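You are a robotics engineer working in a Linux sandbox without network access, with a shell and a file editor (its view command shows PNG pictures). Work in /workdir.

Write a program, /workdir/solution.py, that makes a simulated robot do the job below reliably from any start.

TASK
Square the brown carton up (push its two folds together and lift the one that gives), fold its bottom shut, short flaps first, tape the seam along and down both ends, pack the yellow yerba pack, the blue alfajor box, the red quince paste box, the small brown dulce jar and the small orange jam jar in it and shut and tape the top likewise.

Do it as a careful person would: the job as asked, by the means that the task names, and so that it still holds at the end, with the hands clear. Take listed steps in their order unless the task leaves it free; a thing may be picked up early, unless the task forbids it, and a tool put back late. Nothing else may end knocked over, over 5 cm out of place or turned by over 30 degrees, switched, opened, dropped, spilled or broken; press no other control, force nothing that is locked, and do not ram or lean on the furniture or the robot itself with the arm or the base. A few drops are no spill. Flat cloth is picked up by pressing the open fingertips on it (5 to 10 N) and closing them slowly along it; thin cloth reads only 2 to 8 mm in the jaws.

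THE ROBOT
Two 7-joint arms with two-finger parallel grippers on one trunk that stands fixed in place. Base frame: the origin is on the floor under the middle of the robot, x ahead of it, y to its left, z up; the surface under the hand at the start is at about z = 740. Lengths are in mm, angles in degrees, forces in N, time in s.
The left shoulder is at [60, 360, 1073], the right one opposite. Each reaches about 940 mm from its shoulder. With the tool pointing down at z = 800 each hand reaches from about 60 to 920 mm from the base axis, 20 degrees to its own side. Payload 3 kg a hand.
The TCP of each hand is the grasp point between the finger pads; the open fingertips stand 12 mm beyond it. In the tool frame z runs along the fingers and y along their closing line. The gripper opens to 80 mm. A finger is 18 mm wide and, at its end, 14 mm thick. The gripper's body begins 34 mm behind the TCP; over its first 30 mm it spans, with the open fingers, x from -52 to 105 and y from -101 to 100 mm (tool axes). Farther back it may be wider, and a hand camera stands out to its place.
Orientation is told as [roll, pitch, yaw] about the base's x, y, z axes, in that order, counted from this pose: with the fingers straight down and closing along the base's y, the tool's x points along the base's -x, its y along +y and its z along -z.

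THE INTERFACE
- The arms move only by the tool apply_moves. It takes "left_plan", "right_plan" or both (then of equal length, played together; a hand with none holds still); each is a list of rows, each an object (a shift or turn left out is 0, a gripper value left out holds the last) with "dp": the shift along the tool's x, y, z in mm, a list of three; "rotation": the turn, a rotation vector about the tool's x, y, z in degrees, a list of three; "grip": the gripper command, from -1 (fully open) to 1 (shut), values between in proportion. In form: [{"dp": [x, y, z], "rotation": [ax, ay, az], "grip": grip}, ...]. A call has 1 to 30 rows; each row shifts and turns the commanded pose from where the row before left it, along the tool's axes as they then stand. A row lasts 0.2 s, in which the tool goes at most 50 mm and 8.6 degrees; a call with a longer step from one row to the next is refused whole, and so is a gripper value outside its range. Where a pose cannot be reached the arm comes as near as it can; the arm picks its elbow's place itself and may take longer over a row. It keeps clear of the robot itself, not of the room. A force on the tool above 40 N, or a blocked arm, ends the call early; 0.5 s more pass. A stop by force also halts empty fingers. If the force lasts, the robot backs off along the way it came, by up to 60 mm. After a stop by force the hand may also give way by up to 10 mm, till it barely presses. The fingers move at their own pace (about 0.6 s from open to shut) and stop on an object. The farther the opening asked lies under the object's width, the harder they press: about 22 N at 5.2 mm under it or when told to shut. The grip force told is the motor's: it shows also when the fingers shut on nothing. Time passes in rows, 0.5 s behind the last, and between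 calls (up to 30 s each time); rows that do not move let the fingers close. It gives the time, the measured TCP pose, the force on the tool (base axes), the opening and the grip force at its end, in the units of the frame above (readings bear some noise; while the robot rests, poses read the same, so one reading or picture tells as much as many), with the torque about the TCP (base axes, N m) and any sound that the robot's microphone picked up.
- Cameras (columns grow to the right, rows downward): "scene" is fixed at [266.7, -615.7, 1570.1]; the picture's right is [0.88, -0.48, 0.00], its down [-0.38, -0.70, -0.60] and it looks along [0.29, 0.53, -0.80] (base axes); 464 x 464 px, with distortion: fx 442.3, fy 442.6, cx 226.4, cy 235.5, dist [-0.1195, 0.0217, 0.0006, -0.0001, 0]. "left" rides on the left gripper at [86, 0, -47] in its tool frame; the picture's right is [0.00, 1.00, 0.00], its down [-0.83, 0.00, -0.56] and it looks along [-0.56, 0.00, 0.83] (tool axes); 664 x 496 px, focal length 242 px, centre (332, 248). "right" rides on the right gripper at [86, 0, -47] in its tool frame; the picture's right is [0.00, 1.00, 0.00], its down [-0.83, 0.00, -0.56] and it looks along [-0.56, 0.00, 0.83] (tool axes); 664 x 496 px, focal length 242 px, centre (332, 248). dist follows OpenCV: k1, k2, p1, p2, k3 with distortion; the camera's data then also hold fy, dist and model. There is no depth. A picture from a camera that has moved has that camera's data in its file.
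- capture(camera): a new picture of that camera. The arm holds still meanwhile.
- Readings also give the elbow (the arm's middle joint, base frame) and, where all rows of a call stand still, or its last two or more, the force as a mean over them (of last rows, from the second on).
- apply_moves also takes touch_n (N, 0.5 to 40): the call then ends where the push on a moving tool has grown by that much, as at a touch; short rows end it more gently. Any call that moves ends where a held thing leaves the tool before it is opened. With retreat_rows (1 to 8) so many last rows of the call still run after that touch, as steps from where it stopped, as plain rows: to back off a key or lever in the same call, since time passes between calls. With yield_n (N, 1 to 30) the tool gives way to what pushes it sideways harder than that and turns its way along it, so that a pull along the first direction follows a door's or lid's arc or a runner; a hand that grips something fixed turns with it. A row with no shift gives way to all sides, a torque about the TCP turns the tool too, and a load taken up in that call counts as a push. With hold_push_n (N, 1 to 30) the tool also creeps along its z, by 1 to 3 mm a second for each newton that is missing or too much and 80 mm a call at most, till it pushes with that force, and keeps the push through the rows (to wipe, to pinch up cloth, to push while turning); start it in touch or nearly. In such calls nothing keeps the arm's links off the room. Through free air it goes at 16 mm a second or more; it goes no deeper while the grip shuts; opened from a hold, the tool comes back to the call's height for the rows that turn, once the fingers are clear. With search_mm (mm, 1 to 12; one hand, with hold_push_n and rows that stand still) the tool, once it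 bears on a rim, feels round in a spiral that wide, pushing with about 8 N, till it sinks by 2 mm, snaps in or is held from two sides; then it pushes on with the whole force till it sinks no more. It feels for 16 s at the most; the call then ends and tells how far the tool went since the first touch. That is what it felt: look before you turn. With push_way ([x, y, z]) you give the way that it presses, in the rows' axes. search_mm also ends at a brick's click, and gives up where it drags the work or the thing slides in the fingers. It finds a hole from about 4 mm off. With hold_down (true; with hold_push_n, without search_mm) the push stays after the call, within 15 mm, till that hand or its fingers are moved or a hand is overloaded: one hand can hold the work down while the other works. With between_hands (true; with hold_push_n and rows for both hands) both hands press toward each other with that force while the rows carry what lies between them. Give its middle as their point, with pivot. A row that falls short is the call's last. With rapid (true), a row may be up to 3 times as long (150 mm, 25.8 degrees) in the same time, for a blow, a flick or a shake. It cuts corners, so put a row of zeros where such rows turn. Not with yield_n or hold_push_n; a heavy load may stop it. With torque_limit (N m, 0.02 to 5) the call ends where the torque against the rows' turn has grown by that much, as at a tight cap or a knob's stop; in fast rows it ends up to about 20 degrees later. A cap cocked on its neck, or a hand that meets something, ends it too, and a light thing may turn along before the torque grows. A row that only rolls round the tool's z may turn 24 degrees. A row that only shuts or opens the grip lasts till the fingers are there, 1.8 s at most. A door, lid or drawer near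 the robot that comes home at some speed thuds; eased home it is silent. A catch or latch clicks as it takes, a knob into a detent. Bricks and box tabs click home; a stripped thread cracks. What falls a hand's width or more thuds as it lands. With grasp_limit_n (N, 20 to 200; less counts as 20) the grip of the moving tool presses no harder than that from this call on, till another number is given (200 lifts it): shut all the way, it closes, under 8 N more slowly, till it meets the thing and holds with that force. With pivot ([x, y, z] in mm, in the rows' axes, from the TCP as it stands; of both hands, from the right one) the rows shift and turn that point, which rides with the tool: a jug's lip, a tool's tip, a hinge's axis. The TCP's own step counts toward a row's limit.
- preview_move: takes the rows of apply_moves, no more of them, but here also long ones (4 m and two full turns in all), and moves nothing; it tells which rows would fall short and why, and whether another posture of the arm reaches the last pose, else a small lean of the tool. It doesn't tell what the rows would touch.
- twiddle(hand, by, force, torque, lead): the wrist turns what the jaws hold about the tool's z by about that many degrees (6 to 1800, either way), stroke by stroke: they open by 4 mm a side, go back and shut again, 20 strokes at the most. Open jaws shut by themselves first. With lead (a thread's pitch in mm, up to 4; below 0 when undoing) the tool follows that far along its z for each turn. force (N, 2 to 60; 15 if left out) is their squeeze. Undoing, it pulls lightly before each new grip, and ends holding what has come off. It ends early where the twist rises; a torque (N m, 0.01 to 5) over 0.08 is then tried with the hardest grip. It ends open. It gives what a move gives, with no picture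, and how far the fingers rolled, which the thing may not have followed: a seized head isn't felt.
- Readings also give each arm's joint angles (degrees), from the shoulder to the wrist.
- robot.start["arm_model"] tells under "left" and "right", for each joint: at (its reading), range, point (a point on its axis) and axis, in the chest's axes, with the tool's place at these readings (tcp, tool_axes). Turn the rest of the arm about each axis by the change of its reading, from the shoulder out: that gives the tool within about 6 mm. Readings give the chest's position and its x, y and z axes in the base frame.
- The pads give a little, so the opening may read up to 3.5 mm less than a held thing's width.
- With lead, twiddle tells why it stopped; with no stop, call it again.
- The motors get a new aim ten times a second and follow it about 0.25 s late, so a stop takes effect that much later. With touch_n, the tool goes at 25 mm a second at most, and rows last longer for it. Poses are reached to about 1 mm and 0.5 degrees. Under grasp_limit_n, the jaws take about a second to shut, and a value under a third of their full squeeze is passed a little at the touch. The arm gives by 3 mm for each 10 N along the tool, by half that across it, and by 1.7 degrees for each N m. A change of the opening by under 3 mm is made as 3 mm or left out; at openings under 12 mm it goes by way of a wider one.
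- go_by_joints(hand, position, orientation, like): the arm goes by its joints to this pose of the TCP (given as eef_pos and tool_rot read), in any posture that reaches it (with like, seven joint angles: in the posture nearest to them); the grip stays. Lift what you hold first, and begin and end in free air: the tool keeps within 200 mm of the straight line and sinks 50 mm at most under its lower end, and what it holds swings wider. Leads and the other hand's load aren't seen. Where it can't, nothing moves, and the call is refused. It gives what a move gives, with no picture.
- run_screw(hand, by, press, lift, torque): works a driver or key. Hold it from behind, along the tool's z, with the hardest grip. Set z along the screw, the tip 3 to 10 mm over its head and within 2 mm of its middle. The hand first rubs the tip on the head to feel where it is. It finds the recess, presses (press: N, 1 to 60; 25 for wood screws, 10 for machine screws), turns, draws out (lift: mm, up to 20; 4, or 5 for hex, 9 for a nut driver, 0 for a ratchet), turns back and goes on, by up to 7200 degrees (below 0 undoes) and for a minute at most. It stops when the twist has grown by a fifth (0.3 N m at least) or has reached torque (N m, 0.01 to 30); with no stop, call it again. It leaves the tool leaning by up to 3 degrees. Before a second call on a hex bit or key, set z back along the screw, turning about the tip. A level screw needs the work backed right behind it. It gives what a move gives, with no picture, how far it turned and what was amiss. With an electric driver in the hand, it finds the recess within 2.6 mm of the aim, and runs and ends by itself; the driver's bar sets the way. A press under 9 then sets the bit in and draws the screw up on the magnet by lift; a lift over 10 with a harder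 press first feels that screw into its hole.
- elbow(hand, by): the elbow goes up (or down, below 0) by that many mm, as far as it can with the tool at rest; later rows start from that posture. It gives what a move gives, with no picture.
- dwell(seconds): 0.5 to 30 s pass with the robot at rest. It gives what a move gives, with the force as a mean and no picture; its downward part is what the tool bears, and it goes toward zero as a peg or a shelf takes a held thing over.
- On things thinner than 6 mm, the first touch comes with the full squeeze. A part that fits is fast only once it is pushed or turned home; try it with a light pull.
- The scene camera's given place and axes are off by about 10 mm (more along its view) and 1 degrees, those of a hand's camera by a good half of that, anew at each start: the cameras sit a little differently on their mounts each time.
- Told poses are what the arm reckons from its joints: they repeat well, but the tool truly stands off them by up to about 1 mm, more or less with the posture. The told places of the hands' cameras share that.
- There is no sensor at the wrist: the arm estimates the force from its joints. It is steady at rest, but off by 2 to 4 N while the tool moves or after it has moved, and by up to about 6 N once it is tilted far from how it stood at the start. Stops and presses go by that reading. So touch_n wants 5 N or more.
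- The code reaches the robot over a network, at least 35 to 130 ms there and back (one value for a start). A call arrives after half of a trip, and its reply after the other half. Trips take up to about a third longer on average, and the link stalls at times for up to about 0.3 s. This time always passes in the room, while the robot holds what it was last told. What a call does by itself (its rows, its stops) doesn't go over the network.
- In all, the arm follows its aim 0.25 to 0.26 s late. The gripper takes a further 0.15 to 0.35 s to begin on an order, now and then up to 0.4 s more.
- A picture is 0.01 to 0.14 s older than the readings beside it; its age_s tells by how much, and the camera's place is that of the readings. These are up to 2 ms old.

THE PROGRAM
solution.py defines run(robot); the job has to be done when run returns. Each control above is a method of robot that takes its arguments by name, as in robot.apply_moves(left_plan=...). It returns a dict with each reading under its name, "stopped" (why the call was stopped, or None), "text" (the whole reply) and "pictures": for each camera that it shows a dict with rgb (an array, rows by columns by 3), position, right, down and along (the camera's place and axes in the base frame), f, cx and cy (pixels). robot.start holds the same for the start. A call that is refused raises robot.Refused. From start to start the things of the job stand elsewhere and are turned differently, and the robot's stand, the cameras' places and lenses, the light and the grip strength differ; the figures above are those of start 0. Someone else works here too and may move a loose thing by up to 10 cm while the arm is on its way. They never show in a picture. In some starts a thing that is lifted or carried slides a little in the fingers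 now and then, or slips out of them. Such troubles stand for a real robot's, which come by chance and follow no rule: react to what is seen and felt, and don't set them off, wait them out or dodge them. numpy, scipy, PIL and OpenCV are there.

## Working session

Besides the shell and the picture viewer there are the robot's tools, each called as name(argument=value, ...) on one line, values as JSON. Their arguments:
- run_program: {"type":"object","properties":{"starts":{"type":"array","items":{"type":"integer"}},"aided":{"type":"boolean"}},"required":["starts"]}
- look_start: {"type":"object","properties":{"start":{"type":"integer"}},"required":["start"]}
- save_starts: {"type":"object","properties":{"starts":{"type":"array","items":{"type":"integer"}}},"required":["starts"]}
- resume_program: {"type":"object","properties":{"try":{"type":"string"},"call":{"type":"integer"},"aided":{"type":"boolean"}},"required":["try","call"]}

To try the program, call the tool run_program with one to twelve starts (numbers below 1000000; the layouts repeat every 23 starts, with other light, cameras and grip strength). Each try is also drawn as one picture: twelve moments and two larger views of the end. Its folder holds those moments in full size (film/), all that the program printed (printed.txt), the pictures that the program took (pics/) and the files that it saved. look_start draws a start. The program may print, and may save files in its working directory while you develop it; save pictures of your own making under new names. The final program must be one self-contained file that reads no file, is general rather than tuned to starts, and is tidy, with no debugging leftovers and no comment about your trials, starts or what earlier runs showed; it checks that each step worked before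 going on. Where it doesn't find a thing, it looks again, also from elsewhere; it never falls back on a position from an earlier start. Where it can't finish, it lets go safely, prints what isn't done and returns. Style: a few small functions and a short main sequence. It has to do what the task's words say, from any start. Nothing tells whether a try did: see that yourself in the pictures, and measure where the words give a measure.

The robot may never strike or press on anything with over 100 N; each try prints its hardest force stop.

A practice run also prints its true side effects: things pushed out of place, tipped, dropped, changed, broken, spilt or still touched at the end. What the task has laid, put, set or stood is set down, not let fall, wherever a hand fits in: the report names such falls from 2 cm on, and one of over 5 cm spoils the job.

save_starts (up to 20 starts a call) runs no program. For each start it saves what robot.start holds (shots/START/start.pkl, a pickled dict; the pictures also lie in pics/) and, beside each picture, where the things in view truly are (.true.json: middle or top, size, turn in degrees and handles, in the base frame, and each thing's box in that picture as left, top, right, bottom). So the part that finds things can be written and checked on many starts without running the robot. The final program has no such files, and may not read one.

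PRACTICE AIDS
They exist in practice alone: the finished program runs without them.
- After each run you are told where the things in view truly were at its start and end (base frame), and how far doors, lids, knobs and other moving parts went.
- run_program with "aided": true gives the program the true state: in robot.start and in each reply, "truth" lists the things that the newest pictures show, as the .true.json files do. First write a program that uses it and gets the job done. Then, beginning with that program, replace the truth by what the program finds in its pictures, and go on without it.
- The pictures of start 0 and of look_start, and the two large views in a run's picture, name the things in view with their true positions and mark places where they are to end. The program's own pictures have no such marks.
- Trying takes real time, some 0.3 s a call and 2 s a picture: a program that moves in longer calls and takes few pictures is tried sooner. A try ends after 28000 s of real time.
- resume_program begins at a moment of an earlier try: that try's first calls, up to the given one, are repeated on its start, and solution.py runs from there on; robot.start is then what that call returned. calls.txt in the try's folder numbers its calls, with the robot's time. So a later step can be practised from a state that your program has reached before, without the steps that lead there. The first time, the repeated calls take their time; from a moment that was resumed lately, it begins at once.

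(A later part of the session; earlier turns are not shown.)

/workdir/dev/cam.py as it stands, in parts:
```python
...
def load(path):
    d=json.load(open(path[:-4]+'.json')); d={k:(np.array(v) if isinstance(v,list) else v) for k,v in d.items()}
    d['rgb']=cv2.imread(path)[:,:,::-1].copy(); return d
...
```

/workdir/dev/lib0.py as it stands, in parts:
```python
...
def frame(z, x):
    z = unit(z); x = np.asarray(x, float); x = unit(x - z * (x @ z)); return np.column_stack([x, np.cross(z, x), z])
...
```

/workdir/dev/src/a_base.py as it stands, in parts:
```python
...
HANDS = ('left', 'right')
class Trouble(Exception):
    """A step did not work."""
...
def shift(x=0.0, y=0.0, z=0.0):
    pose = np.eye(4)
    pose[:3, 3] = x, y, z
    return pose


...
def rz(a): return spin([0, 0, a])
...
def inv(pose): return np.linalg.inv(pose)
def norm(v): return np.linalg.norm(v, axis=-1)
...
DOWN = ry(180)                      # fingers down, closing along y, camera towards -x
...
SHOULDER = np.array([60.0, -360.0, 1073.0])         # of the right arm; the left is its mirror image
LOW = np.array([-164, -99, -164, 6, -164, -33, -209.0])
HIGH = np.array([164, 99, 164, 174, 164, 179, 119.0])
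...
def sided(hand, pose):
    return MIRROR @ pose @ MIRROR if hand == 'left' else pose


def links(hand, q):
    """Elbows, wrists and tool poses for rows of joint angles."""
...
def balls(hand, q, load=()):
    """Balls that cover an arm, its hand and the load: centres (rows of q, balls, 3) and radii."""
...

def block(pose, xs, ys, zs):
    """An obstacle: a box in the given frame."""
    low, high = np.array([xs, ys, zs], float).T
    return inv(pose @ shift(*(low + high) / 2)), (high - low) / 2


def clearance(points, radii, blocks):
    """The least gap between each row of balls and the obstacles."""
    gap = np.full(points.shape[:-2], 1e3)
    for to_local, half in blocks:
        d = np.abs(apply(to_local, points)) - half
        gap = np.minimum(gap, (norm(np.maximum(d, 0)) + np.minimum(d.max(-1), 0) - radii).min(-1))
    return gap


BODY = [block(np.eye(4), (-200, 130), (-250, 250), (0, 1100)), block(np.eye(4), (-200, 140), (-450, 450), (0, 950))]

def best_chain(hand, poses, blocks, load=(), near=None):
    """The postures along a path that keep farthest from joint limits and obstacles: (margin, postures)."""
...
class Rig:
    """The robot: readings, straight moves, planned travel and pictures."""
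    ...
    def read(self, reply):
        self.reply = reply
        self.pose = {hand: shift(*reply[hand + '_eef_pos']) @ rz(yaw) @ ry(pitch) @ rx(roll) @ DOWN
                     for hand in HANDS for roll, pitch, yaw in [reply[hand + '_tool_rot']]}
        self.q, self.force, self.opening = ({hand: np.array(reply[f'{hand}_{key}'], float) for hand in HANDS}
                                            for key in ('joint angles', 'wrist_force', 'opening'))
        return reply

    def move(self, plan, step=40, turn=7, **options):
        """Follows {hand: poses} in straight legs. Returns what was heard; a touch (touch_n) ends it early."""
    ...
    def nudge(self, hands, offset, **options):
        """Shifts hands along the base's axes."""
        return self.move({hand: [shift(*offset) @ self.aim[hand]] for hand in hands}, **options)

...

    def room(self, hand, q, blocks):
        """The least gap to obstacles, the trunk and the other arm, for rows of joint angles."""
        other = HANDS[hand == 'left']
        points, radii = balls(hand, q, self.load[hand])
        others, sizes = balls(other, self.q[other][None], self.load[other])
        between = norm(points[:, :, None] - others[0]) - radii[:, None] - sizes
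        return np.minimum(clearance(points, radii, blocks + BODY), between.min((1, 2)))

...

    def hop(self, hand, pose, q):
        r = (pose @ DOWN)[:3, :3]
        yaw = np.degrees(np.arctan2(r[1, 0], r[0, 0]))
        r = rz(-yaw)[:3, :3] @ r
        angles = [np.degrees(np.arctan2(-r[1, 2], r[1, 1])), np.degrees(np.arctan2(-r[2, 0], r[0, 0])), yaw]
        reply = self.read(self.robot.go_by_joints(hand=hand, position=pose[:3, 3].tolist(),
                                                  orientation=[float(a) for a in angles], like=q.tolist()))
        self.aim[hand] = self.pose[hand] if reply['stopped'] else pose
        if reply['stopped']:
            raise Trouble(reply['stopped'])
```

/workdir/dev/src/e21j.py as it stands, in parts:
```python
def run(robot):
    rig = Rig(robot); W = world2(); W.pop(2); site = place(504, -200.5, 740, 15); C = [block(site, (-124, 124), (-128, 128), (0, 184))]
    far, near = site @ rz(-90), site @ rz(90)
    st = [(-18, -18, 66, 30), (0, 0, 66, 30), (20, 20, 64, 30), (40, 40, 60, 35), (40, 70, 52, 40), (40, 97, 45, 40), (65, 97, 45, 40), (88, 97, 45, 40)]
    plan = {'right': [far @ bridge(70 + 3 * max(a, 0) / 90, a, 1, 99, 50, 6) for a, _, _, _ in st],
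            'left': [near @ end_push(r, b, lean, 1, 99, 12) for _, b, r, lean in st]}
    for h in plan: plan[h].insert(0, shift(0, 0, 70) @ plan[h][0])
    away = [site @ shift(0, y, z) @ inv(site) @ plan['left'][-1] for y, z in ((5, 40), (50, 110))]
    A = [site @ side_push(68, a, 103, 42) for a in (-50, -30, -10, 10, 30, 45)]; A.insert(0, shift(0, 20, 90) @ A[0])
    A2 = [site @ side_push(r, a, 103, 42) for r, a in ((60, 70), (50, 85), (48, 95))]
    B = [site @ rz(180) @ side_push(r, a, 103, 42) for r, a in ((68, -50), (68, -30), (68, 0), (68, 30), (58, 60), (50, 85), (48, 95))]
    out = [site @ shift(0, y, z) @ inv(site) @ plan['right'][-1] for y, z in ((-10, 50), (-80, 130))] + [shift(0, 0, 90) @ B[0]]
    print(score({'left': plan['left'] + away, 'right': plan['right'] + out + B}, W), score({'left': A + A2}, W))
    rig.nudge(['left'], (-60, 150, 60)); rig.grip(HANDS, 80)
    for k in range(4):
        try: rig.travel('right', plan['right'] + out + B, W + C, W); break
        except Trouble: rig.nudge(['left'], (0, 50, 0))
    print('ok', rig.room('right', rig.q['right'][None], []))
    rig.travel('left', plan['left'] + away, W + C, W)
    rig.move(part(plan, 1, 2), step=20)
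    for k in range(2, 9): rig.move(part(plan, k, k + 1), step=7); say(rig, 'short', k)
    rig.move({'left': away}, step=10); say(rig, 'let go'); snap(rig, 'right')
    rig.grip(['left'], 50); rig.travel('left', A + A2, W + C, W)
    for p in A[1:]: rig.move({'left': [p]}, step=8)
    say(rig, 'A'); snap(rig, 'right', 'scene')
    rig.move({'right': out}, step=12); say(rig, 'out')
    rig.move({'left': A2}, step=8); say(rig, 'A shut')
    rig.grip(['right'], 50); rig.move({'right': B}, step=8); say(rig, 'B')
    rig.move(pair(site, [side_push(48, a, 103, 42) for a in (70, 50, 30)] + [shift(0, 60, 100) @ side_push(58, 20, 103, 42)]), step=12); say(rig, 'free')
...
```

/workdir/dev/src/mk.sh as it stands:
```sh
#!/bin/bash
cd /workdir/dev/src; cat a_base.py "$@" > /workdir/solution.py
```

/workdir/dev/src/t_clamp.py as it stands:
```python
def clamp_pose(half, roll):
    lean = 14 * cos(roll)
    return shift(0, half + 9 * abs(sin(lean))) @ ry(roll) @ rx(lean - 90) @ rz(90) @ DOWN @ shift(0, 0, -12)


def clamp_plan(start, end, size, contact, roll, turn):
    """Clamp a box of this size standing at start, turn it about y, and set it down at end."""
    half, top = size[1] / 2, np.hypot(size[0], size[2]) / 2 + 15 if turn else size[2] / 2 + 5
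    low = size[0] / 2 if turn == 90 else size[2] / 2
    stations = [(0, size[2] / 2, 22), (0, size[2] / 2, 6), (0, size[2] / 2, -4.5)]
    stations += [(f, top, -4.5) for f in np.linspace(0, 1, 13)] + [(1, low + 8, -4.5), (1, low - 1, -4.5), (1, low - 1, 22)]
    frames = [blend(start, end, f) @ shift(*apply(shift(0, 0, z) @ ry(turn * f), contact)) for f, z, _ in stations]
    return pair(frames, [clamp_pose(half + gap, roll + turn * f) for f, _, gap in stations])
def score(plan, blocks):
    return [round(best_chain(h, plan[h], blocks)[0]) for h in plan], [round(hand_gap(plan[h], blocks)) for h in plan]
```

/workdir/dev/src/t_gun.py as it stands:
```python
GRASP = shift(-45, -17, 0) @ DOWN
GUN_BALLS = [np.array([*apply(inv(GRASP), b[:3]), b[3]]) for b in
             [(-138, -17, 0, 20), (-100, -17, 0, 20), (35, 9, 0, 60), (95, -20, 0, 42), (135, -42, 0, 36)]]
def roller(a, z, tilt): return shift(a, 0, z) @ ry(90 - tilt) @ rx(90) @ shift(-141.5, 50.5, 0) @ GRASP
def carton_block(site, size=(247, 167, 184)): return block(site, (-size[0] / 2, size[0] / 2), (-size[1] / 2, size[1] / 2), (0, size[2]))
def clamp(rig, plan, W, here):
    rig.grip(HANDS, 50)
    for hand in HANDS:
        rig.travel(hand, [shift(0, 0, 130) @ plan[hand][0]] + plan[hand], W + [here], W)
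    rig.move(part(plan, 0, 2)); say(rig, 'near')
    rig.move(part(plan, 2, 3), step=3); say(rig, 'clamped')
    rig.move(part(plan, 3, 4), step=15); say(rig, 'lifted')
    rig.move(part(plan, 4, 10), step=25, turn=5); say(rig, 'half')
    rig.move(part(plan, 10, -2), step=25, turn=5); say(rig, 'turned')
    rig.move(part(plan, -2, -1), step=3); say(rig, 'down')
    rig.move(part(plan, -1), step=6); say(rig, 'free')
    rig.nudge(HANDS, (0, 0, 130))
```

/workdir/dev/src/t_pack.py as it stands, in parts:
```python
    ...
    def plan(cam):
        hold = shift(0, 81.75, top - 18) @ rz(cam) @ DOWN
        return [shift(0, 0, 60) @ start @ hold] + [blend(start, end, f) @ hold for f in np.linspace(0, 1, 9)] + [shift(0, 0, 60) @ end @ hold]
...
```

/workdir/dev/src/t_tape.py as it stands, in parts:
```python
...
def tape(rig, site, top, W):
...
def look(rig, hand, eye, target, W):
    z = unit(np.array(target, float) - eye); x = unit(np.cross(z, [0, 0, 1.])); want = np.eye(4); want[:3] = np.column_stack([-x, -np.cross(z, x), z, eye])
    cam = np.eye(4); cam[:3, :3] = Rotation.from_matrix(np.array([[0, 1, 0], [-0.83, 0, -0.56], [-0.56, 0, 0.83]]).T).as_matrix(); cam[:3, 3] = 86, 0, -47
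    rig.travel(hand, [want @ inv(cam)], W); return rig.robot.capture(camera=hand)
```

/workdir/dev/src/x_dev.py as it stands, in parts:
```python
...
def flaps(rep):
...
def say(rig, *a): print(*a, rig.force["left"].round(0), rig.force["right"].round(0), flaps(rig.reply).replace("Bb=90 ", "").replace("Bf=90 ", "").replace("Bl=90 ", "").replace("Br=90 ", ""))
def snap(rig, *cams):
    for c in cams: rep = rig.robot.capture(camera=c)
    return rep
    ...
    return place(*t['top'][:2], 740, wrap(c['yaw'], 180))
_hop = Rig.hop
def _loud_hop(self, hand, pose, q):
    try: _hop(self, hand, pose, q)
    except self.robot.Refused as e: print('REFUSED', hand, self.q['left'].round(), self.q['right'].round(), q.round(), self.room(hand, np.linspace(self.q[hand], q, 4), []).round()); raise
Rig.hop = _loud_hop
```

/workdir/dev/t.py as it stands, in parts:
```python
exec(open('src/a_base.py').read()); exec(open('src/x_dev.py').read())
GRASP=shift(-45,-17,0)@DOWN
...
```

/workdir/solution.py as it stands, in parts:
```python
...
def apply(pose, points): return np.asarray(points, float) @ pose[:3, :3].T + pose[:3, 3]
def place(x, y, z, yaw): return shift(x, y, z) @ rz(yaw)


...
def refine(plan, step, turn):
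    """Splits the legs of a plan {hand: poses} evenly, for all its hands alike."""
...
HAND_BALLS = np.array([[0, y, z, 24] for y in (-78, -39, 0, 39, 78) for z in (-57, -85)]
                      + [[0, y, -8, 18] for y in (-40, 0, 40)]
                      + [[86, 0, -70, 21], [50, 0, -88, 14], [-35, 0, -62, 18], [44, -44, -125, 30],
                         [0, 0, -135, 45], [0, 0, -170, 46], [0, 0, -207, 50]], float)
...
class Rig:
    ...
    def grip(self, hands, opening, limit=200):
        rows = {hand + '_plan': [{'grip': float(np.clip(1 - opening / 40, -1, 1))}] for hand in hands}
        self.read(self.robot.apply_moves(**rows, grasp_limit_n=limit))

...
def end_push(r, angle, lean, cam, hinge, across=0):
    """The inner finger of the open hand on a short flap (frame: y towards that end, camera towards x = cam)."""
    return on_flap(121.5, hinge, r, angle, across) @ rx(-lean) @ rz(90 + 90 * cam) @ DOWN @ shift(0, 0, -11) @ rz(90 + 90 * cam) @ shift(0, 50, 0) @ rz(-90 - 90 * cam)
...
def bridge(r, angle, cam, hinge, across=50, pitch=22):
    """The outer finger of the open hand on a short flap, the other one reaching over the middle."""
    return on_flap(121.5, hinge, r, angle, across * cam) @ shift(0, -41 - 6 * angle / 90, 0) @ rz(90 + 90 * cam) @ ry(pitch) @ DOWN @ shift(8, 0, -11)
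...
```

```bash
cd /workdir/dev/src; python3 - <<'EOF'
s = open('a_base.py').read()
a = s.index("    def room(self"); b = s.index("    def hop(self")
s = s[:a] + '''    def gaps(self, hand, q, blocks):
        """The least gaps to the obstacles and to the other arm, for rows of joint angles."""
        other = HANDS[hand == 'left']
        points, radii = balls(hand, q, self.load[hand])
        others, sizes = balls(other, self.q[other][None], self.load[other])
        between = norm(points[:, :, None] - others[0]) - radii[:, None] - sizes
        return clearance(points, radii, blocks + BODY), between.min((1, 2))

    def route(self, hand, goal, blocks, apart):
        """Joint angles along a free way to the goal, if there is one: two trees grow towards each other."""
        start, rng = self.q[hand], np.random.default_rng(apart)
        ends = list(zip((start, goal), *self.gaps(hand, np.array([start, goal]), blocks)))

        def advance(a, b):
            way = np.linspace(a, b, int(np.abs(b - a).max() / 2.5) + 2)
            need = np.min([np.array(gaps)[:, None] - 3 + np.abs(way - end).max(1) / 2 for end, *gaps in ends], 0)
            free = (np.array(self.gaps(hand, way, blocks)) > np.minimum(need, [[35], [apart]])).all(0)
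            return b if free.all() else way[max(free.argmin() - 2, 0)]

        trees = [[start]], [[goal]]
        for attempt in range(1500):
            target = start + (goal - start) * rng.random() + rng.normal(0, min(attempt, 10 + attempt / 20), 7)
            target = np.clip(target, LOW + 8, HIGH - 8)
            for tree in trees[::-1] if attempt % 2 else trees:
                path = tree[norm(np.array([p[-1] for p in tree]) - target).argmin()]
                target = advance(path[-1], target)
                tree.append(path + [target])
            if norm(trees[0][-1][-1] - trees[1][-1][-1]) == 0:
                stops, way = trees[0][-1][1:] + trees[1][-1][-2::-1], [start]
                while stops:
                    k = max([0] + [k for k, stop in enumerate(stops) if advance(way[-1], stop) is stop])
                    way += list(np.linspace(way[-1], stops[k], int(np.abs(stops[k] - way[-1]).max() / 35) + 2)[1:])
                    stops = stops[k + 1:]
                return way[1:]
        return []

    def travel(self, hand, poses, blocks, work=None):
        """Goes round the obstacles to the first pose, in a posture from which the others can be followed."""
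        outward = np.array([0, 40 if hand == 'left' else -40, 15])
        for apart in (70, 95, 120):
            for _ in range(4):
                if self.gaps(hand, self.q[hand][None], [])[1] < apart:
                    self.nudge([hand], outward)
            for k in range(7):
                margin, chain = best_chain(hand, [shift(*k * outward) @ poses[0], *poses],
                                           blocks if work is None else work, self.load[hand], self.q[hand])
                if margin < -5:
                    raise Trouble(f'a place is out of the {hand} arm\\'s reach')
                if self.gaps(hand, chain[:1], [])[1] > apart:
                    break
            way = self.route(hand, chain[0], blocks, apart)
            if way and all(self.hop(hand, q) for q in way):
                return self.move({hand: poses[:1]})
        raise Trouble(f'the {hand} arm finds no free way')

''' + '''    def hop(self, hand, q):
        pose = links(hand, q[None])[2][0]
        r = (pose @ DOWN)[:3, :3]
        yaw = np.degrees(np.arctan2(r[1, 0], r[0, 0]))
        r = rz(-yaw)[:3, :3] @ r
        angles = [np.degrees(np.arctan2(-r[1, 2], r[1, 1])), np.degrees(np.arctan2(-r[2, 0], r[0, 0])), yaw]
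        try:
            reply = self.read(self.robot.go_by_joints(hand=hand, position=pose[:3, 3].tolist(),
                                                      orientation=[float(a) for a in angles], like=q.tolist()))
        except self.robot.Refused:
            return False
        self.aim[hand] = self.pose[hand] if reply['stopped'] else pose
        if reply['stopped']:
            raise Trouble(reply['stopped'])
        return True
'''
open('a_base.py', 'w').write(s)
s = open('x_dev.py').read()
s = s[:s.index('_hop = Rig.hop')] + '''_hop = Rig.hop
def _loud_hop(self, hand, q):
    ok = _hop(self, hand, q)
    if not ok: print('REFUSED', hand, self.q['left'].round(), self.q['right'].round(), q.round(), np.round(self.gaps(hand, np.linspace(self.q[hand], q, 4), [])).tolist())
    return ok
Rig.hop = _loud_hop
'''
open('x_dev.py', 'w').write(s)
s = open('e21j.py').read()
a = s.index("    for k in range(4):"); b = s.index("rig.travel('left', plan['left'] + away")
s = s[:a] + "    rig.travel('right', plan['right'] + out + B, W + C, W); " + s[b:]
open('e21j.py', 'w').write(s)
EOF
./mk.sh x_dev.py t_clamp.py t_gun.py t_top.py t_tape.py e21j.py; python3 -m py_compile /workdir/solution.py
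```

```text
(no output)
```

resume_program(try="045_start2", call=372, aided=true)

```text
start 2: the program crashed; ended at 727 s after 19 calls; force stops 0; side effects: none; picture: runs/052_start2/film.png
truly, at the start (base frame, mm): brown carton middle [560.0, -235.0, 742.0], turned -90.0 degrees; yellow yerba pack middle [721.0, 64.0, 775.0], turned -112.0 degrees; brown carton inside top [515.0, -235.0, 823.0], turned -90.0 degrees; blue alfajor box middle [806.0, 29.0, 771.0], turned -112.0 degrees; red quince paste box middle [596.0, 115.0, 767.0], turned -112.0 degrees; small brown dulce jar middle [671.0, 140.0, 779.0], turned -112.0 degrees; small orange jam jar middle [632.0, 44.0, 779.0], turned -112.0 degrees; brown carton front bottom flap middle [469.0, -235.0, 742.0], turned to 0.0 degrees (shut 90.0, open 0.0); brown carton left bottom flap middle [473.0, -195.0, 748.0], turned to 0.0 degrees (shut 90.0, open 0.0); brown carton back bottom flap middle [469.0, -395.0, 751.0], turned to 0.0 degrees (shut 90.0, open 0.0); brown carton left wall middle [560.0, -195.0, 748.0], turned to 2.0 degrees (shut 90.0, open 0.0); brown carton back wall middle [560.0, -395.0, 751.0], turned to 178.0 degrees (shut 90.0, open 0.0); brown carton front top flap middle [651.0, -235.0, 742.0], turned to 0.0 degrees (shut 90.0, open 0.0); brown carton left top flap middle [647.0, -195.0, 748.0], turned to 0.0 degrees (shut 90.0, open 0.0); brown carton back top flap middle [651.0, -395.0, 751.0], turned to 0.0 degrees (shut 90.0, open 0.0); green parts tray middle [709.0, 69.0, 746.0], turned -112.0 degrees
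truly, at the end (base frame, mm): brown carton middle [480.0, -122.0, 792.0], turned 15.0 degrees; yellow yerba pack middle [422.0, -228.0, 777.0], turned -78.0 degrees; brown carton inside top [501.0, -201.0, 748.0], turned 15.0 degrees; blue alfajor box middle [601.0, -199.0, 773.0], turned 106.0 degrees; red quince paste box middle [464.0, -218.0, 769.0], turned -79.0 degrees; small brown dulce jar middle [527.0, -225.0, 777.0], turned -75.0 degrees; small orange jam jar middle [509.0, -167.0, 777.0], turned -75.0 degrees; brown carton left top flap middle [385.0, -231.0, 880.0], turned to -1.3 degrees (shut 90.0, open 0.0); brown carton right top flap middle [622.0, -169.0, 880.0], turned to -0.7 degrees (shut 90.0, open 0.0); brown carton back top flap middle [533.0, -300.0, 877.0], turned to -32.2 degrees (shut 90.0, open 0.0); brown carton left wall middle [386.0, -231.0, 792.0], turned to 87.6 degrees (shut 90.0, open 0.0); brown carton right wall middle [622.0, -170.0, 792.0], turned to 87.6 degrees (shut 90.0, open 0.0); brown carton back wall middle [528.0, -279.0, 792.0], turned to 92.4 degrees (shut 90.0, open 0.0); brown carton front top flap middle [475.0, -101.0, 878.0], turned to -31.3 degrees (shut 90.0, open 0.0); brown carton right bottom flap middle [583.0, -181.0, 745.0], turned to 89.7 degrees (shut 90.0, open 0.0); brown carton left bottom flap middle [425.0, -219.0, 745.0], turned to 89.7 degrees (shut 90.0, open 0.0)
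truly, parts that move: brown carton front bottom flap turns from 90 (shut) to 0 (open) degrees: 0 at the start, 0 to 90 on the way, 90 at the end; brown carton left bottom flap turns from 90 (shut) to 0 (open) degrees: 0 at the start, 0 to 89.7 on the way, 89.7 at the end; brown carton back bottom flap turns from 90 (shut) to 0 (open) degrees: 0 at the start, 0 to 90 on the way, 90 at the end; brown carton left wall turns from 90 (shut) to 0 (open) degrees: 2 at the start, 2 to 87.6 on the way, 87.6 at the end; brown carton back wall turns from 90 (shut) to 0 (open) degrees: 178 at the start, 92.4 to 178 on the way, 92.4 at the end; brown carton front top flap turns from 90 (shut) to 0 (open) degrees: 0 at the start, -31.3 to 0 on the way, -31.3 at the end; brown carton left top flap turns from 90 (shut) to 0 (open) degrees: 0 at the start, -1.3 to 0 on the way, -1.3 at the end; brown carton back top flap turns from 90 (shut) to 0 (open) degrees: 0 at the start, -32.2 to 0 on the way, -32.2 at the end
([40, 31], [34, 87]) ([39], [87])
REFUSED left [ 38.  30.  38. 101. -50.  74.  20.] [-38.  17.  56. 118. -25.  55. -74.] [ 33.  36.  50. 101. -61.  72.  32.] [[77.0, 67.0, 54.0, 43.0], [75.0, 83.0, 90.0, 92.0]]
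REFUSED left [ 43.  26.  33. 105. -49.  72.  27.] [-38.  18.  56. 118. -25.  55. -74.] [ 46.  29.  33. 102. -52.  65.  28.] [[57.0, 53.0, 48.0, 43.0], [95.0, 95.0, 95.0, 96.0]]
Traceback (most recent call last):
  File "solution.py", line 436, in run
    rig.move(part(plan, 1, 2), step=20)
    ~~~~~~~~^^^^^^^^^^^^^^^^^^^^^^^^^^^
  File "solution.py", line 230, in move
    raise Trouble(reply['stopped'] or 'an arm fell short of its aim')
<run_path>.Trouble: an arm fell short of its aim
```

```bash
cd /workdir/dev/src; python3 - <<'EOF'
s = open('a_base.py').read()
s = s.replace('''def block(pose, xs, ys, zs):
    """An obstacle: a box in the given frame."""
    low, high = np.array([xs, ys, zs], float).T
    return inv(pose @ shift(*(low + high) / 2)), (high - low) / 2''', '''def block(pose, xs, ys, zs, pad=0):
    """An obstacle: a box in the given frame, padded all round."""
    low, high = np.array([xs, ys, zs], float).T
    return inv(pose @ shift(*(low + high) / 2)), (high - low) / 2, pad''')
s = s.replace("for to_local, half in blocks:", "for to_local, half, pad in blocks:").replace("np.minimum(d.max(-1), 0) - radii)", "np.minimum(d.max(-1), 0) - radii - pad)")
s = s.replace("BODY = [block(np.eye(4), (-200, 130), (-250, 250), (0, 1100)), block(np.eye(4), (-200, 140), (-450, 450), (0, 950))]",
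"""BODY = [block(np.eye(4), (-200, 130), (-250, 250), (0, 1100)), block(np.eye(4), (-200, 140), (-450, 450), (0, 950)),
        *(block(np.eye(4), (60, 60), (y, y), (740, 1073), 120) for y in (-360, 360))]""")
s = s.replace("""        others, sizes = balls(other, self.q[other][None], self.load[other])
        between = norm(points[:, :, None] - others[0]) - radii[:, None] - sizes
""", """        others, sizes = balls(other, self.q[other][None], self.load[other])
        upper = np.linspace(sided(other, shift(*SHOULDER))[:3, 3], others[0, -1], 5)
        between = norm(points[:, :, None] - np.vstack([others[0], upper])) - radii[:, None] - np.append(sizes, [75] * 5)
""")
open('a_base.py', 'w').write(s)
s = open('x_dev.py').read()
s += '''_move = Rig.move
def _loud_move(self, plan, **k):
    try: return _move(self, plan, **k)
    except Trouble: print('TROUBLE', [l[:260] for l in self.reply['text'].splitlines() if 'short' in l or 'stop' in l][:2], self.q['left'].round(), self.q['right'].round(), [np.round(self.gaps(h, self.q[h][None], [])).ravel().tolist() for h in HANDS]); raise
Rig.move = _loud_move
'''
open('x_dev.py', 'w').write(s)
s = open('e21j.py').read()
s = s.replace("st = [(-18, -18, 66, 30), (0, 0, 66, 30), (20, 20, 64, 30), (40, 40, 60, 35), (40, 70, 52, 40), (40, 97, 45, 40), (65, 97, 45, 40), (88, 97, 45, 40)]",
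 "st = [(-18, -18, 66, 6), (0, 0, 66, 6), (20, 20, 64, 12), (40, 40, 60, 18), (40, 70, 52, 25), (40, 97, 45, 25), (65, 97, 45, 25), (88, 97, 45, 25)]")
open('e21j.py', 'w').write(s)
EOF
./mk.sh x_dev.py t_clamp.py t_gun.py t_top.py t_tape.py e21j.py; cd /workdir; python3 - <<'EOF'
exec(open('solution.py').read())
for ql, qr in (([52,13,-3,104,-10,86,-24],[30,10,-16,119,-4,51,-88]), ([52,16,4,112,-25,78,-12],[28,10,-14,119,-4,51,-88]), ([33,36,50,101,-61,72,32],[-38,17,56,118,-25,55,-74]), ([46,29,33,102,-52,65,28],[-38,18,56,118,-25,55,-74])):
    r = Rig.__new__(Rig); r.load = {h: () for h in HANDS}; r.q = {'left': np.array(ql, float), 'right': np.array(qr, float)}
    print([np.round(r.gaps(h, r.q[h][None], [])).ravel() for h in HANDS], [x[0][:3, 3] if x.ndim == 3 else x[0] for x in links('left', r.q['left'][None])])
EOF
```

```text
[array([137.,  26.]), array([137.,  26.])] [array([ 156.6,  243.4, 1362.4]), array([ 406.2,  -42.7, 1261.7]), array([ 435.5,  -19.4, 1039.9])]
[array([137.,  39.]), array([137.,  39.])] [array([ 157.8,  225.5, 1354.1]), array([ 353.5,  -68.9, 1182.9]), array([414.1, -26.7, 970.4])]
[array([15., 26.]), array([137.,  94.])] [array([ 217.3,  182.5, 1297.5]), array([ 228.6, -183.5, 1155.4]), array([ 306.4, -238.4,  951.6])]
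[array([16., 25.]), array([137.,  99.])] [array([ 176.1,  175.1, 1315.8]), array([ 222.7, -181.1, 1156.9]), array([ 308.2, -239.7,  957.3])]
```

resume_program(try="045_start2", call=372, aided=true)

```text
start 2: the program crashed; ended at 731 s after 17 calls; force stops 0; side effects: encomienda left top is still touched; encomienda right top is still touched; picture: runs/053_start2/film.png
truly, at the start (base frame, mm): brown carton middle [560.0, -235.0, 742.0], turned -90.0 degrees; yellow yerba pack middle [721.0, 64.0, 775.0], turned -112.0 degrees; brown carton inside top [515.0, -235.0, 823.0], turned -90.0 degrees; blue alfajor box middle [806.0, 29.0, 771.0], turned -112.0 degrees; red quince paste box middle [596.0, 115.0, 767.0], turned -112.0 degrees; small brown dulce jar middle [671.0, 140.0, 779.0], turned -112.0 degrees; small orange jam jar middle [632.0, 44.0, 779.0], turned -112.0 degrees; brown carton front bottom flap middle [469.0, -235.0, 742.0], turned to 0.0 degrees (shut 90.0, open 0.0); brown carton left bottom flap middle [473.0, -195.0, 748.0], turned to 0.0 degrees (shut 90.0, open 0.0); brown carton back bottom flap middle [469.0, -395.0, 751.0], turned to 0.0 degrees (shut 90.0, open 0.0); brown carton left wall middle [560.0, -195.0, 748.0], turned to 2.0 degrees (shut 90.0, open 0.0); brown carton back wall middle [560.0, -395.0, 751.0], turned to 178.0 degrees (shut 90.0, open 0.0); brown carton front top flap middle [651.0, -235.0, 742.0], turned to 0.0 degrees (shut 90.0, open 0.0); brown carton left top flap middle [647.0, -195.0, 748.0], turned to 0.0 degrees (shut 90.0, open 0.0); brown carton back top flap middle [651.0, -395.0, 751.0], turned to 0.0 degrees (shut 90.0, open 0.0); green parts tray middle [709.0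, 69.0, 746.0], turned -112.0 degrees
truly, at the end (base frame, mm): brown carton middle [480.0, -122.0, 792.0], turned 15.0 degrees; yellow yerba pack middle [422.0, -228.0, 777.0], turned -79.0 degrees; brown carton inside top [501.0, -201.0, 748.0], turned 15.0 degrees; blue alfajor box middle [601.0, -199.0, 773.0], turned 106.0 degrees; red quince paste box middle [464.0, -218.0, 769.0], turned -79.0 degrees; small brown dulce jar middle [527.0, -225.0, 777.0], turned -75.0 degrees; small orange jam jar middle [509.0, -167.0, 777.0], turned -75.0 degrees; brown carton left top flap middle [425.0, -219.0, 840.0], turned to 88.2 degrees (shut 90.0, open 0.0); brown carton back top flap middle [533.0, -300.0, 877.0], turned to -32.2 degrees (shut 90.0, open 0.0); brown carton left wall middle [386.0, -231.0, 792.0], turned to 87.6 degrees (shut 90.0, open 0.0); brown carton back wall middle [528.0, -279.0, 792.0], turned to 92.4 degrees (shut 90.0, open 0.0); brown carton right top flap middle [583.0, -181.0, 840.0], turned to 88.2 degrees (shut 90.0, open 0.0); brown carton left bottom flap middle [425.0, -219.0, 745.0], turned to 89.7 degrees (shut 90.0, open 0.0); brown carton back bottom flap middle [517.0, -239.0, 742.0], turned to 90.0 degrees (shut 90.0, open 0.0); brown carton right bottom flap middle [583.0, -181.0, 745.0], turned to 89.7 degrees (shut 90.0, open 0.0); brown carton right wall middle [622.0, -170.0, 792.0], turned to 87.6 degrees (shut 90.0, open 0.0)
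truly, parts that move: brown carton front bottom flap turns from 90 (shut) to 0 (open) degrees: 0 at the start, 0 to 90 on the way, 90 at the end; brown carton left bottom flap turns from 90 (shut) to 0 (open) degrees: 0 at the start, 0 to 89.7 on the way, 89.7 at the end; brown carton back bottom flap turns from 90 (shut) to 0 (open) degrees: 0 at the start, 0 to 90 on the way, 90 at the end; brown carton left wall turns from 90 (shut) to 0 (open) degrees: 2 at the start, 2 to 87.6 on the way, 87.6 at the end; brown carton back wall turns from 90 (shut) to 0 (open) degrees: 178 at the start, 92.4 to 178 on the way, 92.4 at the end; brown carton front top flap turns from 90 (shut) to 0 (open) degrees: 0 at the start, -31.3 to 0 on the way, -31.3 at the end; brown carton left top flap turns from 90 (shut) to 0 (open) degrees: 0 at the start, -1.3 to 101.5 on the way, 88.2 at the end; brown carton back top flap turns from 90 (shut) to 0 (open) degrees: 0 at the start, -32.2 to 0 on the way, -32.2 at the end
([59, 31], [57, 87]) ([39], [87])
short 2 [-2. -3.  2.] [ 3.  1. -1.] C[480, -122, 792] y15 t90 I[501, -201, 748] Tb=-32 Tf=-31 Tl=4 Tr=3 w=88
short 3 [-6.  1.  4.] [ 6.  2. -1.] C[480, -122, 792] y15 t90 I[501, -201, 748] Tb=-32 Tf=-31 Tl=23 Tr=23 w=88
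short 4 [-4.  2.  6.] [5. 2. 1.] C[480, -122, 792] y15 t90 I[501, -201, 748] Tb=-32 Tf=-31 Tl=42 Tr=43 w=88
short 5 [-0.  0.  9.] [4. 2. 1.] C[480, -122, 792] y15 t90 I[501, -201, 748] Tb=-32 Tf=-31 Tl=70 Tr=43 w=88
short 6 [3. 0. 8.] [4. 2. 2.] C[480, -122, 792] y15 t90 I[501, -201, 748] Tb=-32 Tf=-31 Tl=100 Tr=43 w=88
short 7 [2. 0. 7.] [2. 1. 4.] C[480, -122, 792] y15 t90 I[501, -201, 748] Tb=-32 Tl=101 Tr=67 w=88
short 8 [2. 0. 7.] [2. 2. 3.] C[480, -122, 792] y15 t90 I[501, -201, 748] Tb=-32 Tl=102 Tr=89 w=88
TROUBLE ['left hand out of reach, approached as far as the arm can: row 4 (row 4: the arm would meet the other arm; short by 8.0 mm and 0.0 degrees)'] [ 69.  36.  -4. 103. -34.  42.  17.] [-39.  17.  50. 141. -37.  33. -64.] [[46.0, 15.0], [109.0, 15.0]]
Traceback (most recent call last):
  File "solution.py", line 445, in run
    rig.move({'left': away}, step=10); say(rig, 'let go'); snap(rig, 'right')
    ~~~~~~~~^^^^^^^^^^^^^^^^^^^^^^^^^
  File "solution.py", line 350, in _loud_move
    try: return _move(self, plan, **k)
                ~~~~~^^^^^^^^^^^^^^^^^
  File "solution.py", line 231, in move
    raise Trouble(reply['stopped'] or 'an arm fell short of its aim')
<run_path>.Trouble: an arm fell short of its aim
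```

```bash
cd /workdir/dev/src; python3 - <<'EOF'
s = open('e21j.py').read()
s = s.replace("for y, z in ((5, 40), (50, 110))]", "for y, z in ((25, 25), (75, 60), (150, 115))]")
s = s.replace("say(rig, 'short', k)", "").replace("; snap(rig, 'right')", "")
s += '''    home = place(580, -635, 769, 0) @ GRASP; C = [block(site, (-124, 124), (-84, 84), (0, 160))]
    rig.grip(['right'], 55); rig.travel('right', [shift(0, 0, 90) @ home, home], W + C, W[:2])
    rig.move({'right': [home]}, step=15); rig.grip(['right'], 0); rig.nudge(['right'], (0, 0, 120)); rig.load['right'] = GUN_BALLS; W.pop()
    tape(rig, site, 104.75, W)
    rig.travel('right', [shift(0, 0, 120) @ home, home], W + C, W)
    for e, t in (((-270, 130, 200), (-120, 0, 70)), ((0, 120, 330), (0, 0, 100)), ((250, 140, 200), (120, 0, 70))):
        rep = look(rig, 'left', apply(site, e), apply(site, t), W + C)
    print(flaps(rep))
'''
open('e21j.py', 'w').write(s)
EOF
./mk.sh x_dev.py t_clamp.py t_gun.py t_top.py t_tape.py e21j.py; python3 -m py_compile /workdir/solution.py
```

```text
(no output)
```

resume_program(try="045_start2", call=372, aided=true)

```text
start 2: the program crashed; ended at 730 s after 17 calls; force stops 0; side effects: encomienda left top is still touched; encomienda right top is still touched; picture: runs/054_start2/film.png
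truly, at the start (base frame, mm): brown carton middle [560.0, -235.0, 742.0], turned -90.0 degrees; yellow yerba pack middle [721.0, 64.0, 775.0], turned -112.0 degrees; brown carton inside top [515.0, -235.0, 823.0], turned -90.0 degrees; blue alfajor box middle [806.0, 29.0, 771.0], turned -112.0 degrees; red quince paste box middle [596.0, 115.0, 767.0], turned -112.0 degrees; small brown dulce jar middle [671.0, 140.0, 779.0], turned -112.0 degrees; small orange jam jar middle [632.0, 44.0, 779.0], turned -112.0 degrees; brown carton front bottom flap middle [469.0, -235.0, 742.0], turned to 0.0 degrees (shut 90.0, open 0.0); brown carton left bottom flap middle [473.0, -195.0, 748.0], turned to 0.0 degrees (shut 90.0, open 0.0); brown carton back bottom flap middle [469.0, -395.0, 751.0], turned to 0.0 degrees (shut 90.0, open 0.0); brown carton left wall middle [560.0, -195.0, 748.0], turned to 2.0 degrees (shut 90.0, open 0.0); brown carton back wall middle [560.0, -395.0, 751.0], turned to 178.0 degrees (shut 90.0, open 0.0); brown carton front top flap middle [651.0, -235.0, 742.0], turned to 0.0 degrees (shut 90.0, open 0.0); brown carton left top flap middle [647.0, -195.0, 748.0], turned to 0.0 degrees (shut 90.0, open 0.0); brown carton back top flap middle [651.0, -395.0, 751.0], turned to 0.0 degrees (shut 90.0, open 0.0); green parts tray middle [709.0, 69.0, 746.0], turned -112.0 degrees
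truly, at the end (base frame, mm): brown carton middle [481.0, -122.0, 792.0], turned 14.0 degrees; yellow yerba pack middle [422.0, -229.0, 777.0], turned -79.0 degrees; brown carton inside top [501.0, -201.0, 748.0], turned 14.0 degrees; blue alfajor box middle [601.0, -199.0, 773.0], turned 106.0 degrees; red quince paste box middle [464.0, -219.0, 769.0], turned -79.0 degrees; small brown dulce jar middle [527.0, -226.0, 777.0], turned -75.0 degrees; small orange jam jar middle [509.0, -167.0, 777.0], turned -75.0 degrees; brown carton back top flap middle [533.0, -300.0, 877.0], turned to -32.2 degrees (shut 90.0, open 0.0); brown carton left top flap middle [425.0, -219.0, 840.0], turned to 88.3 degrees (shut 90.0, open 0.0); brown carton left wall middle [386.0, -231.0, 792.0], turned to 87.6 degrees (shut 90.0, open 0.0); brown carton back wall middle [527.0, -279.0, 792.0], turned to 92.4 degrees (shut 90.0, open 0.0); brown carton right top flap middle [583.0, -182.0, 840.0], turned to 88.3 degrees (shut 90.0, open 0.0); brown carton back bottom flap middle [517.0, -239.0, 742.0], turned to 90.0 degrees (shut 90.0, open 0.0); brown carton left bottom flap middle [425.0, -219.0, 745.0], turned to 89.7 degrees (shut 90.0, open 0.0); brown carton front top flap middle [475.0, -102.0, 878.0], turned to -31.3 degrees (shut 90.0, open 0.0); brown carton right bottom flap middle [583.0, -182.0, 745.0], turned to 89.7 degrees (shut 90.0, open 0.0)
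truly, parts that move: brown carton front bottom flap turns from 90 (shut) to 0 (open) degrees: 0 at the start, 0 to 90 on the way, 90 at the end; brown carton left bottom flap turns from 90 (shut) to 0 (open) degrees: 0 at the start, 0 to 89.7 on the way, 89.7 at the end; brown carton back bottom flap turns from 90 (shut) to 0 (open) degrees: 0 at the start, 0 to 90 on the way, 90 at the end; brown carton left wall turns from 90 (shut) to 0 (open) degrees: 2 at the start, 2 to 87.6 on the way, 87.6 at the end; brown carton back wall turns from 90 (shut) to 0 (open) degrees: 178 at the start, 92.4 to 178 on the way, 92.4 at the end; brown carton front top flap turns from 90 (shut) to 0 (open) degrees: 0 at the start, -31.3 to 0 on the way, -31.3 at the end; brown carton left top flap turns from 90 (shut) to 0 (open) degrees: 0 at the start, -1.3 to 101.6 on the way, 88.3 at the end; brown carton back top flap turns from 90 (shut) to 0 (open) degrees: 0 at the start, -32.2 to 0 on the way, -32.2 at the end
([40, 31], [57, 87]) ([39], [87])
TROUBLE ['left hand out of reach, approached as far as the arm can: row 5 (row 5: the arm would meet the other arm; short by 9.0 mm and 0.0 degrees)'] [ 69.  33.  -4. 108. -36.  40.  18.] [-39.  17.  50. 141. -36.  33. -64.] [[45.0, 35.0], [109.0, 35.0]]
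Traceback (most recent call last):
  File "solution.py", line 445, in run
    rig.move({'left': away}, step=10); say(rig, 'let go')
    ~~~~~~~~^^^^^^^^^^^^^^^^^^^^^^^^^
  File "solution.py", line 350, in _loud_move
    try: return _move(self, plan, **k)
                ~~~~~^^^^^^^^^^^^^^^^^
  File "solution.py", line 231, in move
    raise Trouble(reply['stopped'] or 'an arm fell short of its aim')
<run_path>.Trouble: an arm fell short of its aim
```

```bash
cd /workdir; python3 - <<'EOF'
exec(open('solution.py').read())
def seg(p, q, r, s):
    a = np.linspace(p, q, 60); b = np.linspace(r, s, 60); return norm(a[:, None] - b).min()
S = [([69,36,-4,103,-34,42,17], [-39,17,50,141,-37,33,-64]), ([69,33,-4,108,-36,40,18], [-39,17,50,141,-36,33,-64]),
     ([52,13,-3,104,-10,86,-24],[30,10,-16,119,-4,51,-88]), ([52,16,4,112,-25,78,-12],[28,10,-14,119,-4,51,-88]), ([33,36,50,101,-61,72,32],[-38,17,56,118,-25,55,-74]), ([46,29,33,102,-52,65,28],[-38,18,56,118,-25,55,-74]),
     ([50,7,-4,113,-12,83,-26],[28,10,-14,119,-4,51,-88]), ([38,30,38,101,-50,74,20],[-38,17,56,118,-25,55,-74]), ([43,26,33,105,-49,72,27],[-38,18,56,118,-25,55,-74])]
for ql, qr in S:
    P = {}
    for h, q in zip(HANDS, (ql, qr)):
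        e, w, t = [x[0] for x in links(h, np.array([q], float))]
        P[h] = {'up': (sided(h, shift(*SHOULDER))[:3, 3], e), 'fore': (e, w), 'wr': (w, apply(t, (0, 0, -207))), 'hand': (apply(t, (0, 0, -207)), apply(t, (0, 0, -60))), 'palm': (apply(t, (0, -80, -65)), apply(t, (0, 80, -65)))}
    d = sorted((round(seg(*a, *b)), k + '-' + l) for k, a in P['left'].items() for l, b in P['right'].items())
    print(d[:5])
EOF
```

```text
[(66, 'palm-palm'), (99, 'hand-palm'), (103, 'palm-hand'), (149, 'palm-wr'), (154, 'palm-fore')]
[(83, 'palm-palm'), (115, 'hand-palm'), (118, 'palm-hand'), (158, 'palm-wr'), (164, 'palm-fore')]
[(144, 'hand-fore'), (144, 'wr-fore'), (152, 'hand-wr'), (152, 'wr-wr'), (190, 'hand-hand')]
[(159, 'hand-fore'), (159, 'wr-fore'), (178, 'hand-wr'), (178, 'wr-wr'), (201, 'palm-palm')]
[(148, 'hand-up'), (148, 'wr-up'), (197, 'palm-palm'), (205, 'palm-up'), (220, 'fore-up')]
[(146, 'hand-up'), (146, 'wr-up'), (196, 'palm-palm'), (204, 'palm-up'), (218, 'hand-fore')]
[(192, 'hand-fore'), (192, 'wr-fore'), (196, 'hand-wr'), (196, 'wr-wr'), (222, 'hand-hand')]
[(154, 'palm-palm'), (190, 'hand-up'), (190, 'wr-up'), (194, 'hand-fore'), (194, 'wr-fore')]
[(180, 'hand-up'), (180, 'palm-palm'), (180, 'wr-up'), (212, 'hand-fore'), (212, 'wr-fore')]
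```

```bash
cd /workdir; cat > dev/k6.py <<'EOF'
exec(open('solution.py').read())
def arm_gap(plan, W):
    """least gap between the arms (not hand to hand) along best chains"""
    r = Rig.__new__(Rig); r.load = {h: () for h in HANDS}
    R = refine(plan, 85, 14); ch = {h: best_chain(h, R[h], W) for h in R}
    if any(c[1] is None for c in ch.values()): return 'none'
    g = 999
    for k in range(len(R['left'])):
        P = {}
        for h in HANDS:
            p, rad = balls(h, ch[h][1][k][None]); up = np.linspace(sided(h, shift(*SHOULDER))[:3, 3], p[0, -1], 5)
            P[h] = np.vstack([p[0], up]), np.append(rad, [75] * 5)
        d = norm(P['left'][0][:, None] - P['right'][0]) - P['left'][1][:, None] - P['right'][1]; n = len(HAND_BALLS) - 1
        d[:n, :n] = 999; g = min(g, d.min())
    return [round(ch[h][0]) for h in HANDS], round(g)
if __name__ == '__main__':
  W = [block(np.eye(4), (200, 1148), (-800, 400), (600, 740))]
  st = [(-18, -18, 66, 6), (0, 0, 66, 6), (20, 20, 64, 12), (40, 40, 60, 18), (40, 70, 52, 25), (40, 97, 45, 25), (65, 97, 45, 25), (88, 97, 45, 25)]
  for x, y, yaw in ((480, -200, 15), (504, -200, 15), (520, -160, 15), (560, -160, 20), (607, -130, 15), (607, -160, 15)):
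    site = place(x, y, 740, yaw); far, near = site @ rz(-90), site @ rz(90); res = []
    for H, P, cam in (('right', 'left', 1), ('left', 'right', -1)):
        plan = {H: [far @ bridge(70 + 3 * max(a, 0) / 90, a, cam, 99, 50, 6) for a, _, _, _ in st], P: [near @ end_push(r, b, lean, cam, 99, 12 * cam) for _, b, r, lean in st]}
        for h in plan: plan[h].insert(0, shift(0, 0, 70) @ plan[h][0])
        plan[P] += [site @ shift(0, y_ * cam, z) @ inv(site) @ plan[P][-1] for y_, z in ((25, 25), (75, 60), (150, 115))]; plan[H] += plan[H][-1:] * 3
        res.append(arm_gap(plan, W))
    print(x, y, yaw, res)
EOF
python3 dev/k6.py
```

```text
480 -200 15 [([37, 27], 17), ([46, -99], 65)]
504 -200 15 [([40, 31], 12), ([40, -99], 70)]
520 -160 15 [([34, 37], 18), ([45, 5], 70)]
560 -160 20 [([41, 45], -13), ([37, 11], 82)]
607 -130 15 [([38, 53], -16), ([22, 21], 82)]
607 -160 15 [([43, 54], -16), ([10, 19], 82)]
```

```bash
cd /workdir; cat > dev/k7.py <<'EOF'
exec(open('dev/k6.py').read().split("if __name__")[0])
W = [block(np.eye(4), (200, 1148), (-800, 400), (600, 740))]
for x, y, yaw in ((480, -200, 15), (480, -160, 15), (504, -200, 15), (520, -160, 15), (560, -160, 20), (607, -130, 15), (607, -160, 15)):
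    site = place(x, y, 740, yaw); far, near = site @ rz(-90), site @ rz(90); res = []
    for pc, l0, l1 in ((-1, 6, 25), (-1, 0, 18), (1, 6, 25), (1, 0, 18)):
        st = [(-18, -18, 66, 0), (0, 0, 66, 0), (20, 20, 64, .3), (40, 40, 60, .6), (40, 70, 52, 1), (40, 97, 45, 1), (65, 97, 45, 1), (88, 97, 45, 1)]
        H, P, cam = 'left', 'right', -1
        plan = {H: [far @ bridge(70 + 3 * max(a, 0) / 90, a, cam, 99, 50, 6) for a, _, _, _ in st], P: [near @ end_push(r, b, l0 + (l1 - l0) * f, pc, 99, 12 * cam) for _, b, r, f in st]}
        for h in plan: plan[h].insert(0, shift(0, 0, 70) @ plan[h][0])
        plan[P] += [site @ shift(0, y_ * cam, z) @ inv(site) @ plan[P][-1] for y_, z in ((25, 25), (75, 60), (150, 115))]; plan[H] += plan[H][-1:] * 3
        res.append((arm_gap(plan, W), round(best_chain(P, plan[P][:-1], W)[0])))
    print(x, y, yaw, res)
site = place(504, -200, 740, 15); near = site @ rz(90)
for pc in (-1, 1): print(best_chain('right', [near @ end_push(66, -18, 6, pc, 99, -12), near @ end_push(45, 97, 25, pc, 99, -12)], W))
EOF
python3 dev/k7.py
```

```text
480 -200 15 [(([46, -99], 65), -99), (([46, -7], 74), -7), ('none', -99), (([46, -99], 36), -99)]
480 -160 15 [(([55, -99], 54), -99), (([55, 4], 66), 4), (([55, -99], 53), -99), (([55, 4], 74), 4)]
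504 -200 15 [(([40, -99], 68), -99), (([40, 4], 73), 4), (([40, -99], 68), -99), (([40, -5], 74), -5)]
520 -160 15 [(([45, 5], 70), 5), (([45, 9], 74), 9), (([45, 1], 70), 1), (([45, 6], 74), 6)]
560 -160 20 [(([37, 11], 82), 11), (([37, 15], 74), 15), (([37, 10], 16), 10), (([37, 14], 74), 14)]
607 -130 15 [(([22, 21], 82), 21), (([22, 25], 74), 25), (([22, 20], 42), 20), (([22, 24], 74), 24)]
607 -160 15 [(([10, 19], 82), 19), (([10, 23], 74), 23), (([10, 17], 24), 17), (([10, 22], 74), 22)]
(np.float64(3.6986607628386956), array([[ -48.6,  -10.8,   62.7,  151.1, -159.9,  -29.3,   72. ],
       [ -72.2,   -6.3,   83.2,  153.9, -147.5,  -13.3,   56. ],
       [  -5.4,    7.1,   19.4,  152.9, -159.9,    4.8,   68. ]]))
(np.float64(3.6986607628387027), array([[ -48.6,  -10.8,   62.7,  151.1, -159.9,  -29.3, -108. ],
       [ -72.2,   -6.3,   83.2,  153.9, -147.5,  -13.3, -124. ],
       [  -5.4,    7.1,   19.4,  152.9, -159.9,    4.8, -112. ]]))
```

```bash
cd /workdir; cat > dev/k7.py <<'EOF'
exec(open('dev/k6.py').read().split("if __name__")[0])
W = [block(np.eye(4), (200, 1148), (-800, 400), (600, 740))]
for x, y, yaw in ((480, -200, 15), (480, -160, 15), (504, -200, 15), (520, -160, 15), (560, -160, 20), (607, -130, 15), (607, -160, 15)):
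    site = place(x, y, 740, yaw); far, near = site @ rz(-90), site @ rz(90); res = []
    for pc, l0, l1 in ((-1, -10, 10), (-1, -12, 5), (-1, 0, 10)):
        st = [(-18, -18, 66, 0), (0, 0, 66, 0), (20, 20, 64, .25), (40, 40, 60, .5), (40, 70, 52, .8), (40, 97, 45, 1), (65, 97, 45, 1), (88, 97, 45, 1)]
        H, P, cam = 'left', 'right', -1
        plan = {H: [far @ bridge(70 + 3 * max(a, 0) / 90, a, cam, 99, 50, 6) for a, _, _, _ in st], P: [near @ end_push(r, b, l0 + (l1 - l0) * f, pc, 99, 12 * cam) for _, b, r, f in st]}
        for h in plan: plan[h].insert(0, shift(0, 0, 70) @ plan[h][0])
        plan[P] += [site @ shift(0, y_ * cam, z) @ inv(site) @ plan[P][-1] for y_, z in ((10, 30), (60, 70), (150, 115))]; plan[H] += plan[H][-1:] * 3
        res.append((arm_gap(plan, W)))
    print(x, y, yaw, res)
EOF
python3 dev/k7.py
```

```text
480 -200 15 [([46, 4], 57), ([46, 7], 54), ([46, -7], 57)]
480 -160 15 [([55, 7], 57), ([55, 9], 54), ([55, 4], 57)]
504 -200 15 [([40, 9], 57), ([40, 12], 54), ([40, 4], 57)]
520 -160 15 [([45, 13], 57), ([45, 16], 49), ([45, 9], 57)]
560 -160 20 [([37, 21], 52), ([37, 23], 50), ([37, 15], 57)]
607 -130 15 [([22, 25], 52), ([22, 26], 39), ([22, 25], 52)]
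607 -160 15 [([10, 25], 52), ([10, 25], 39), ([10, 23], 52)]
```

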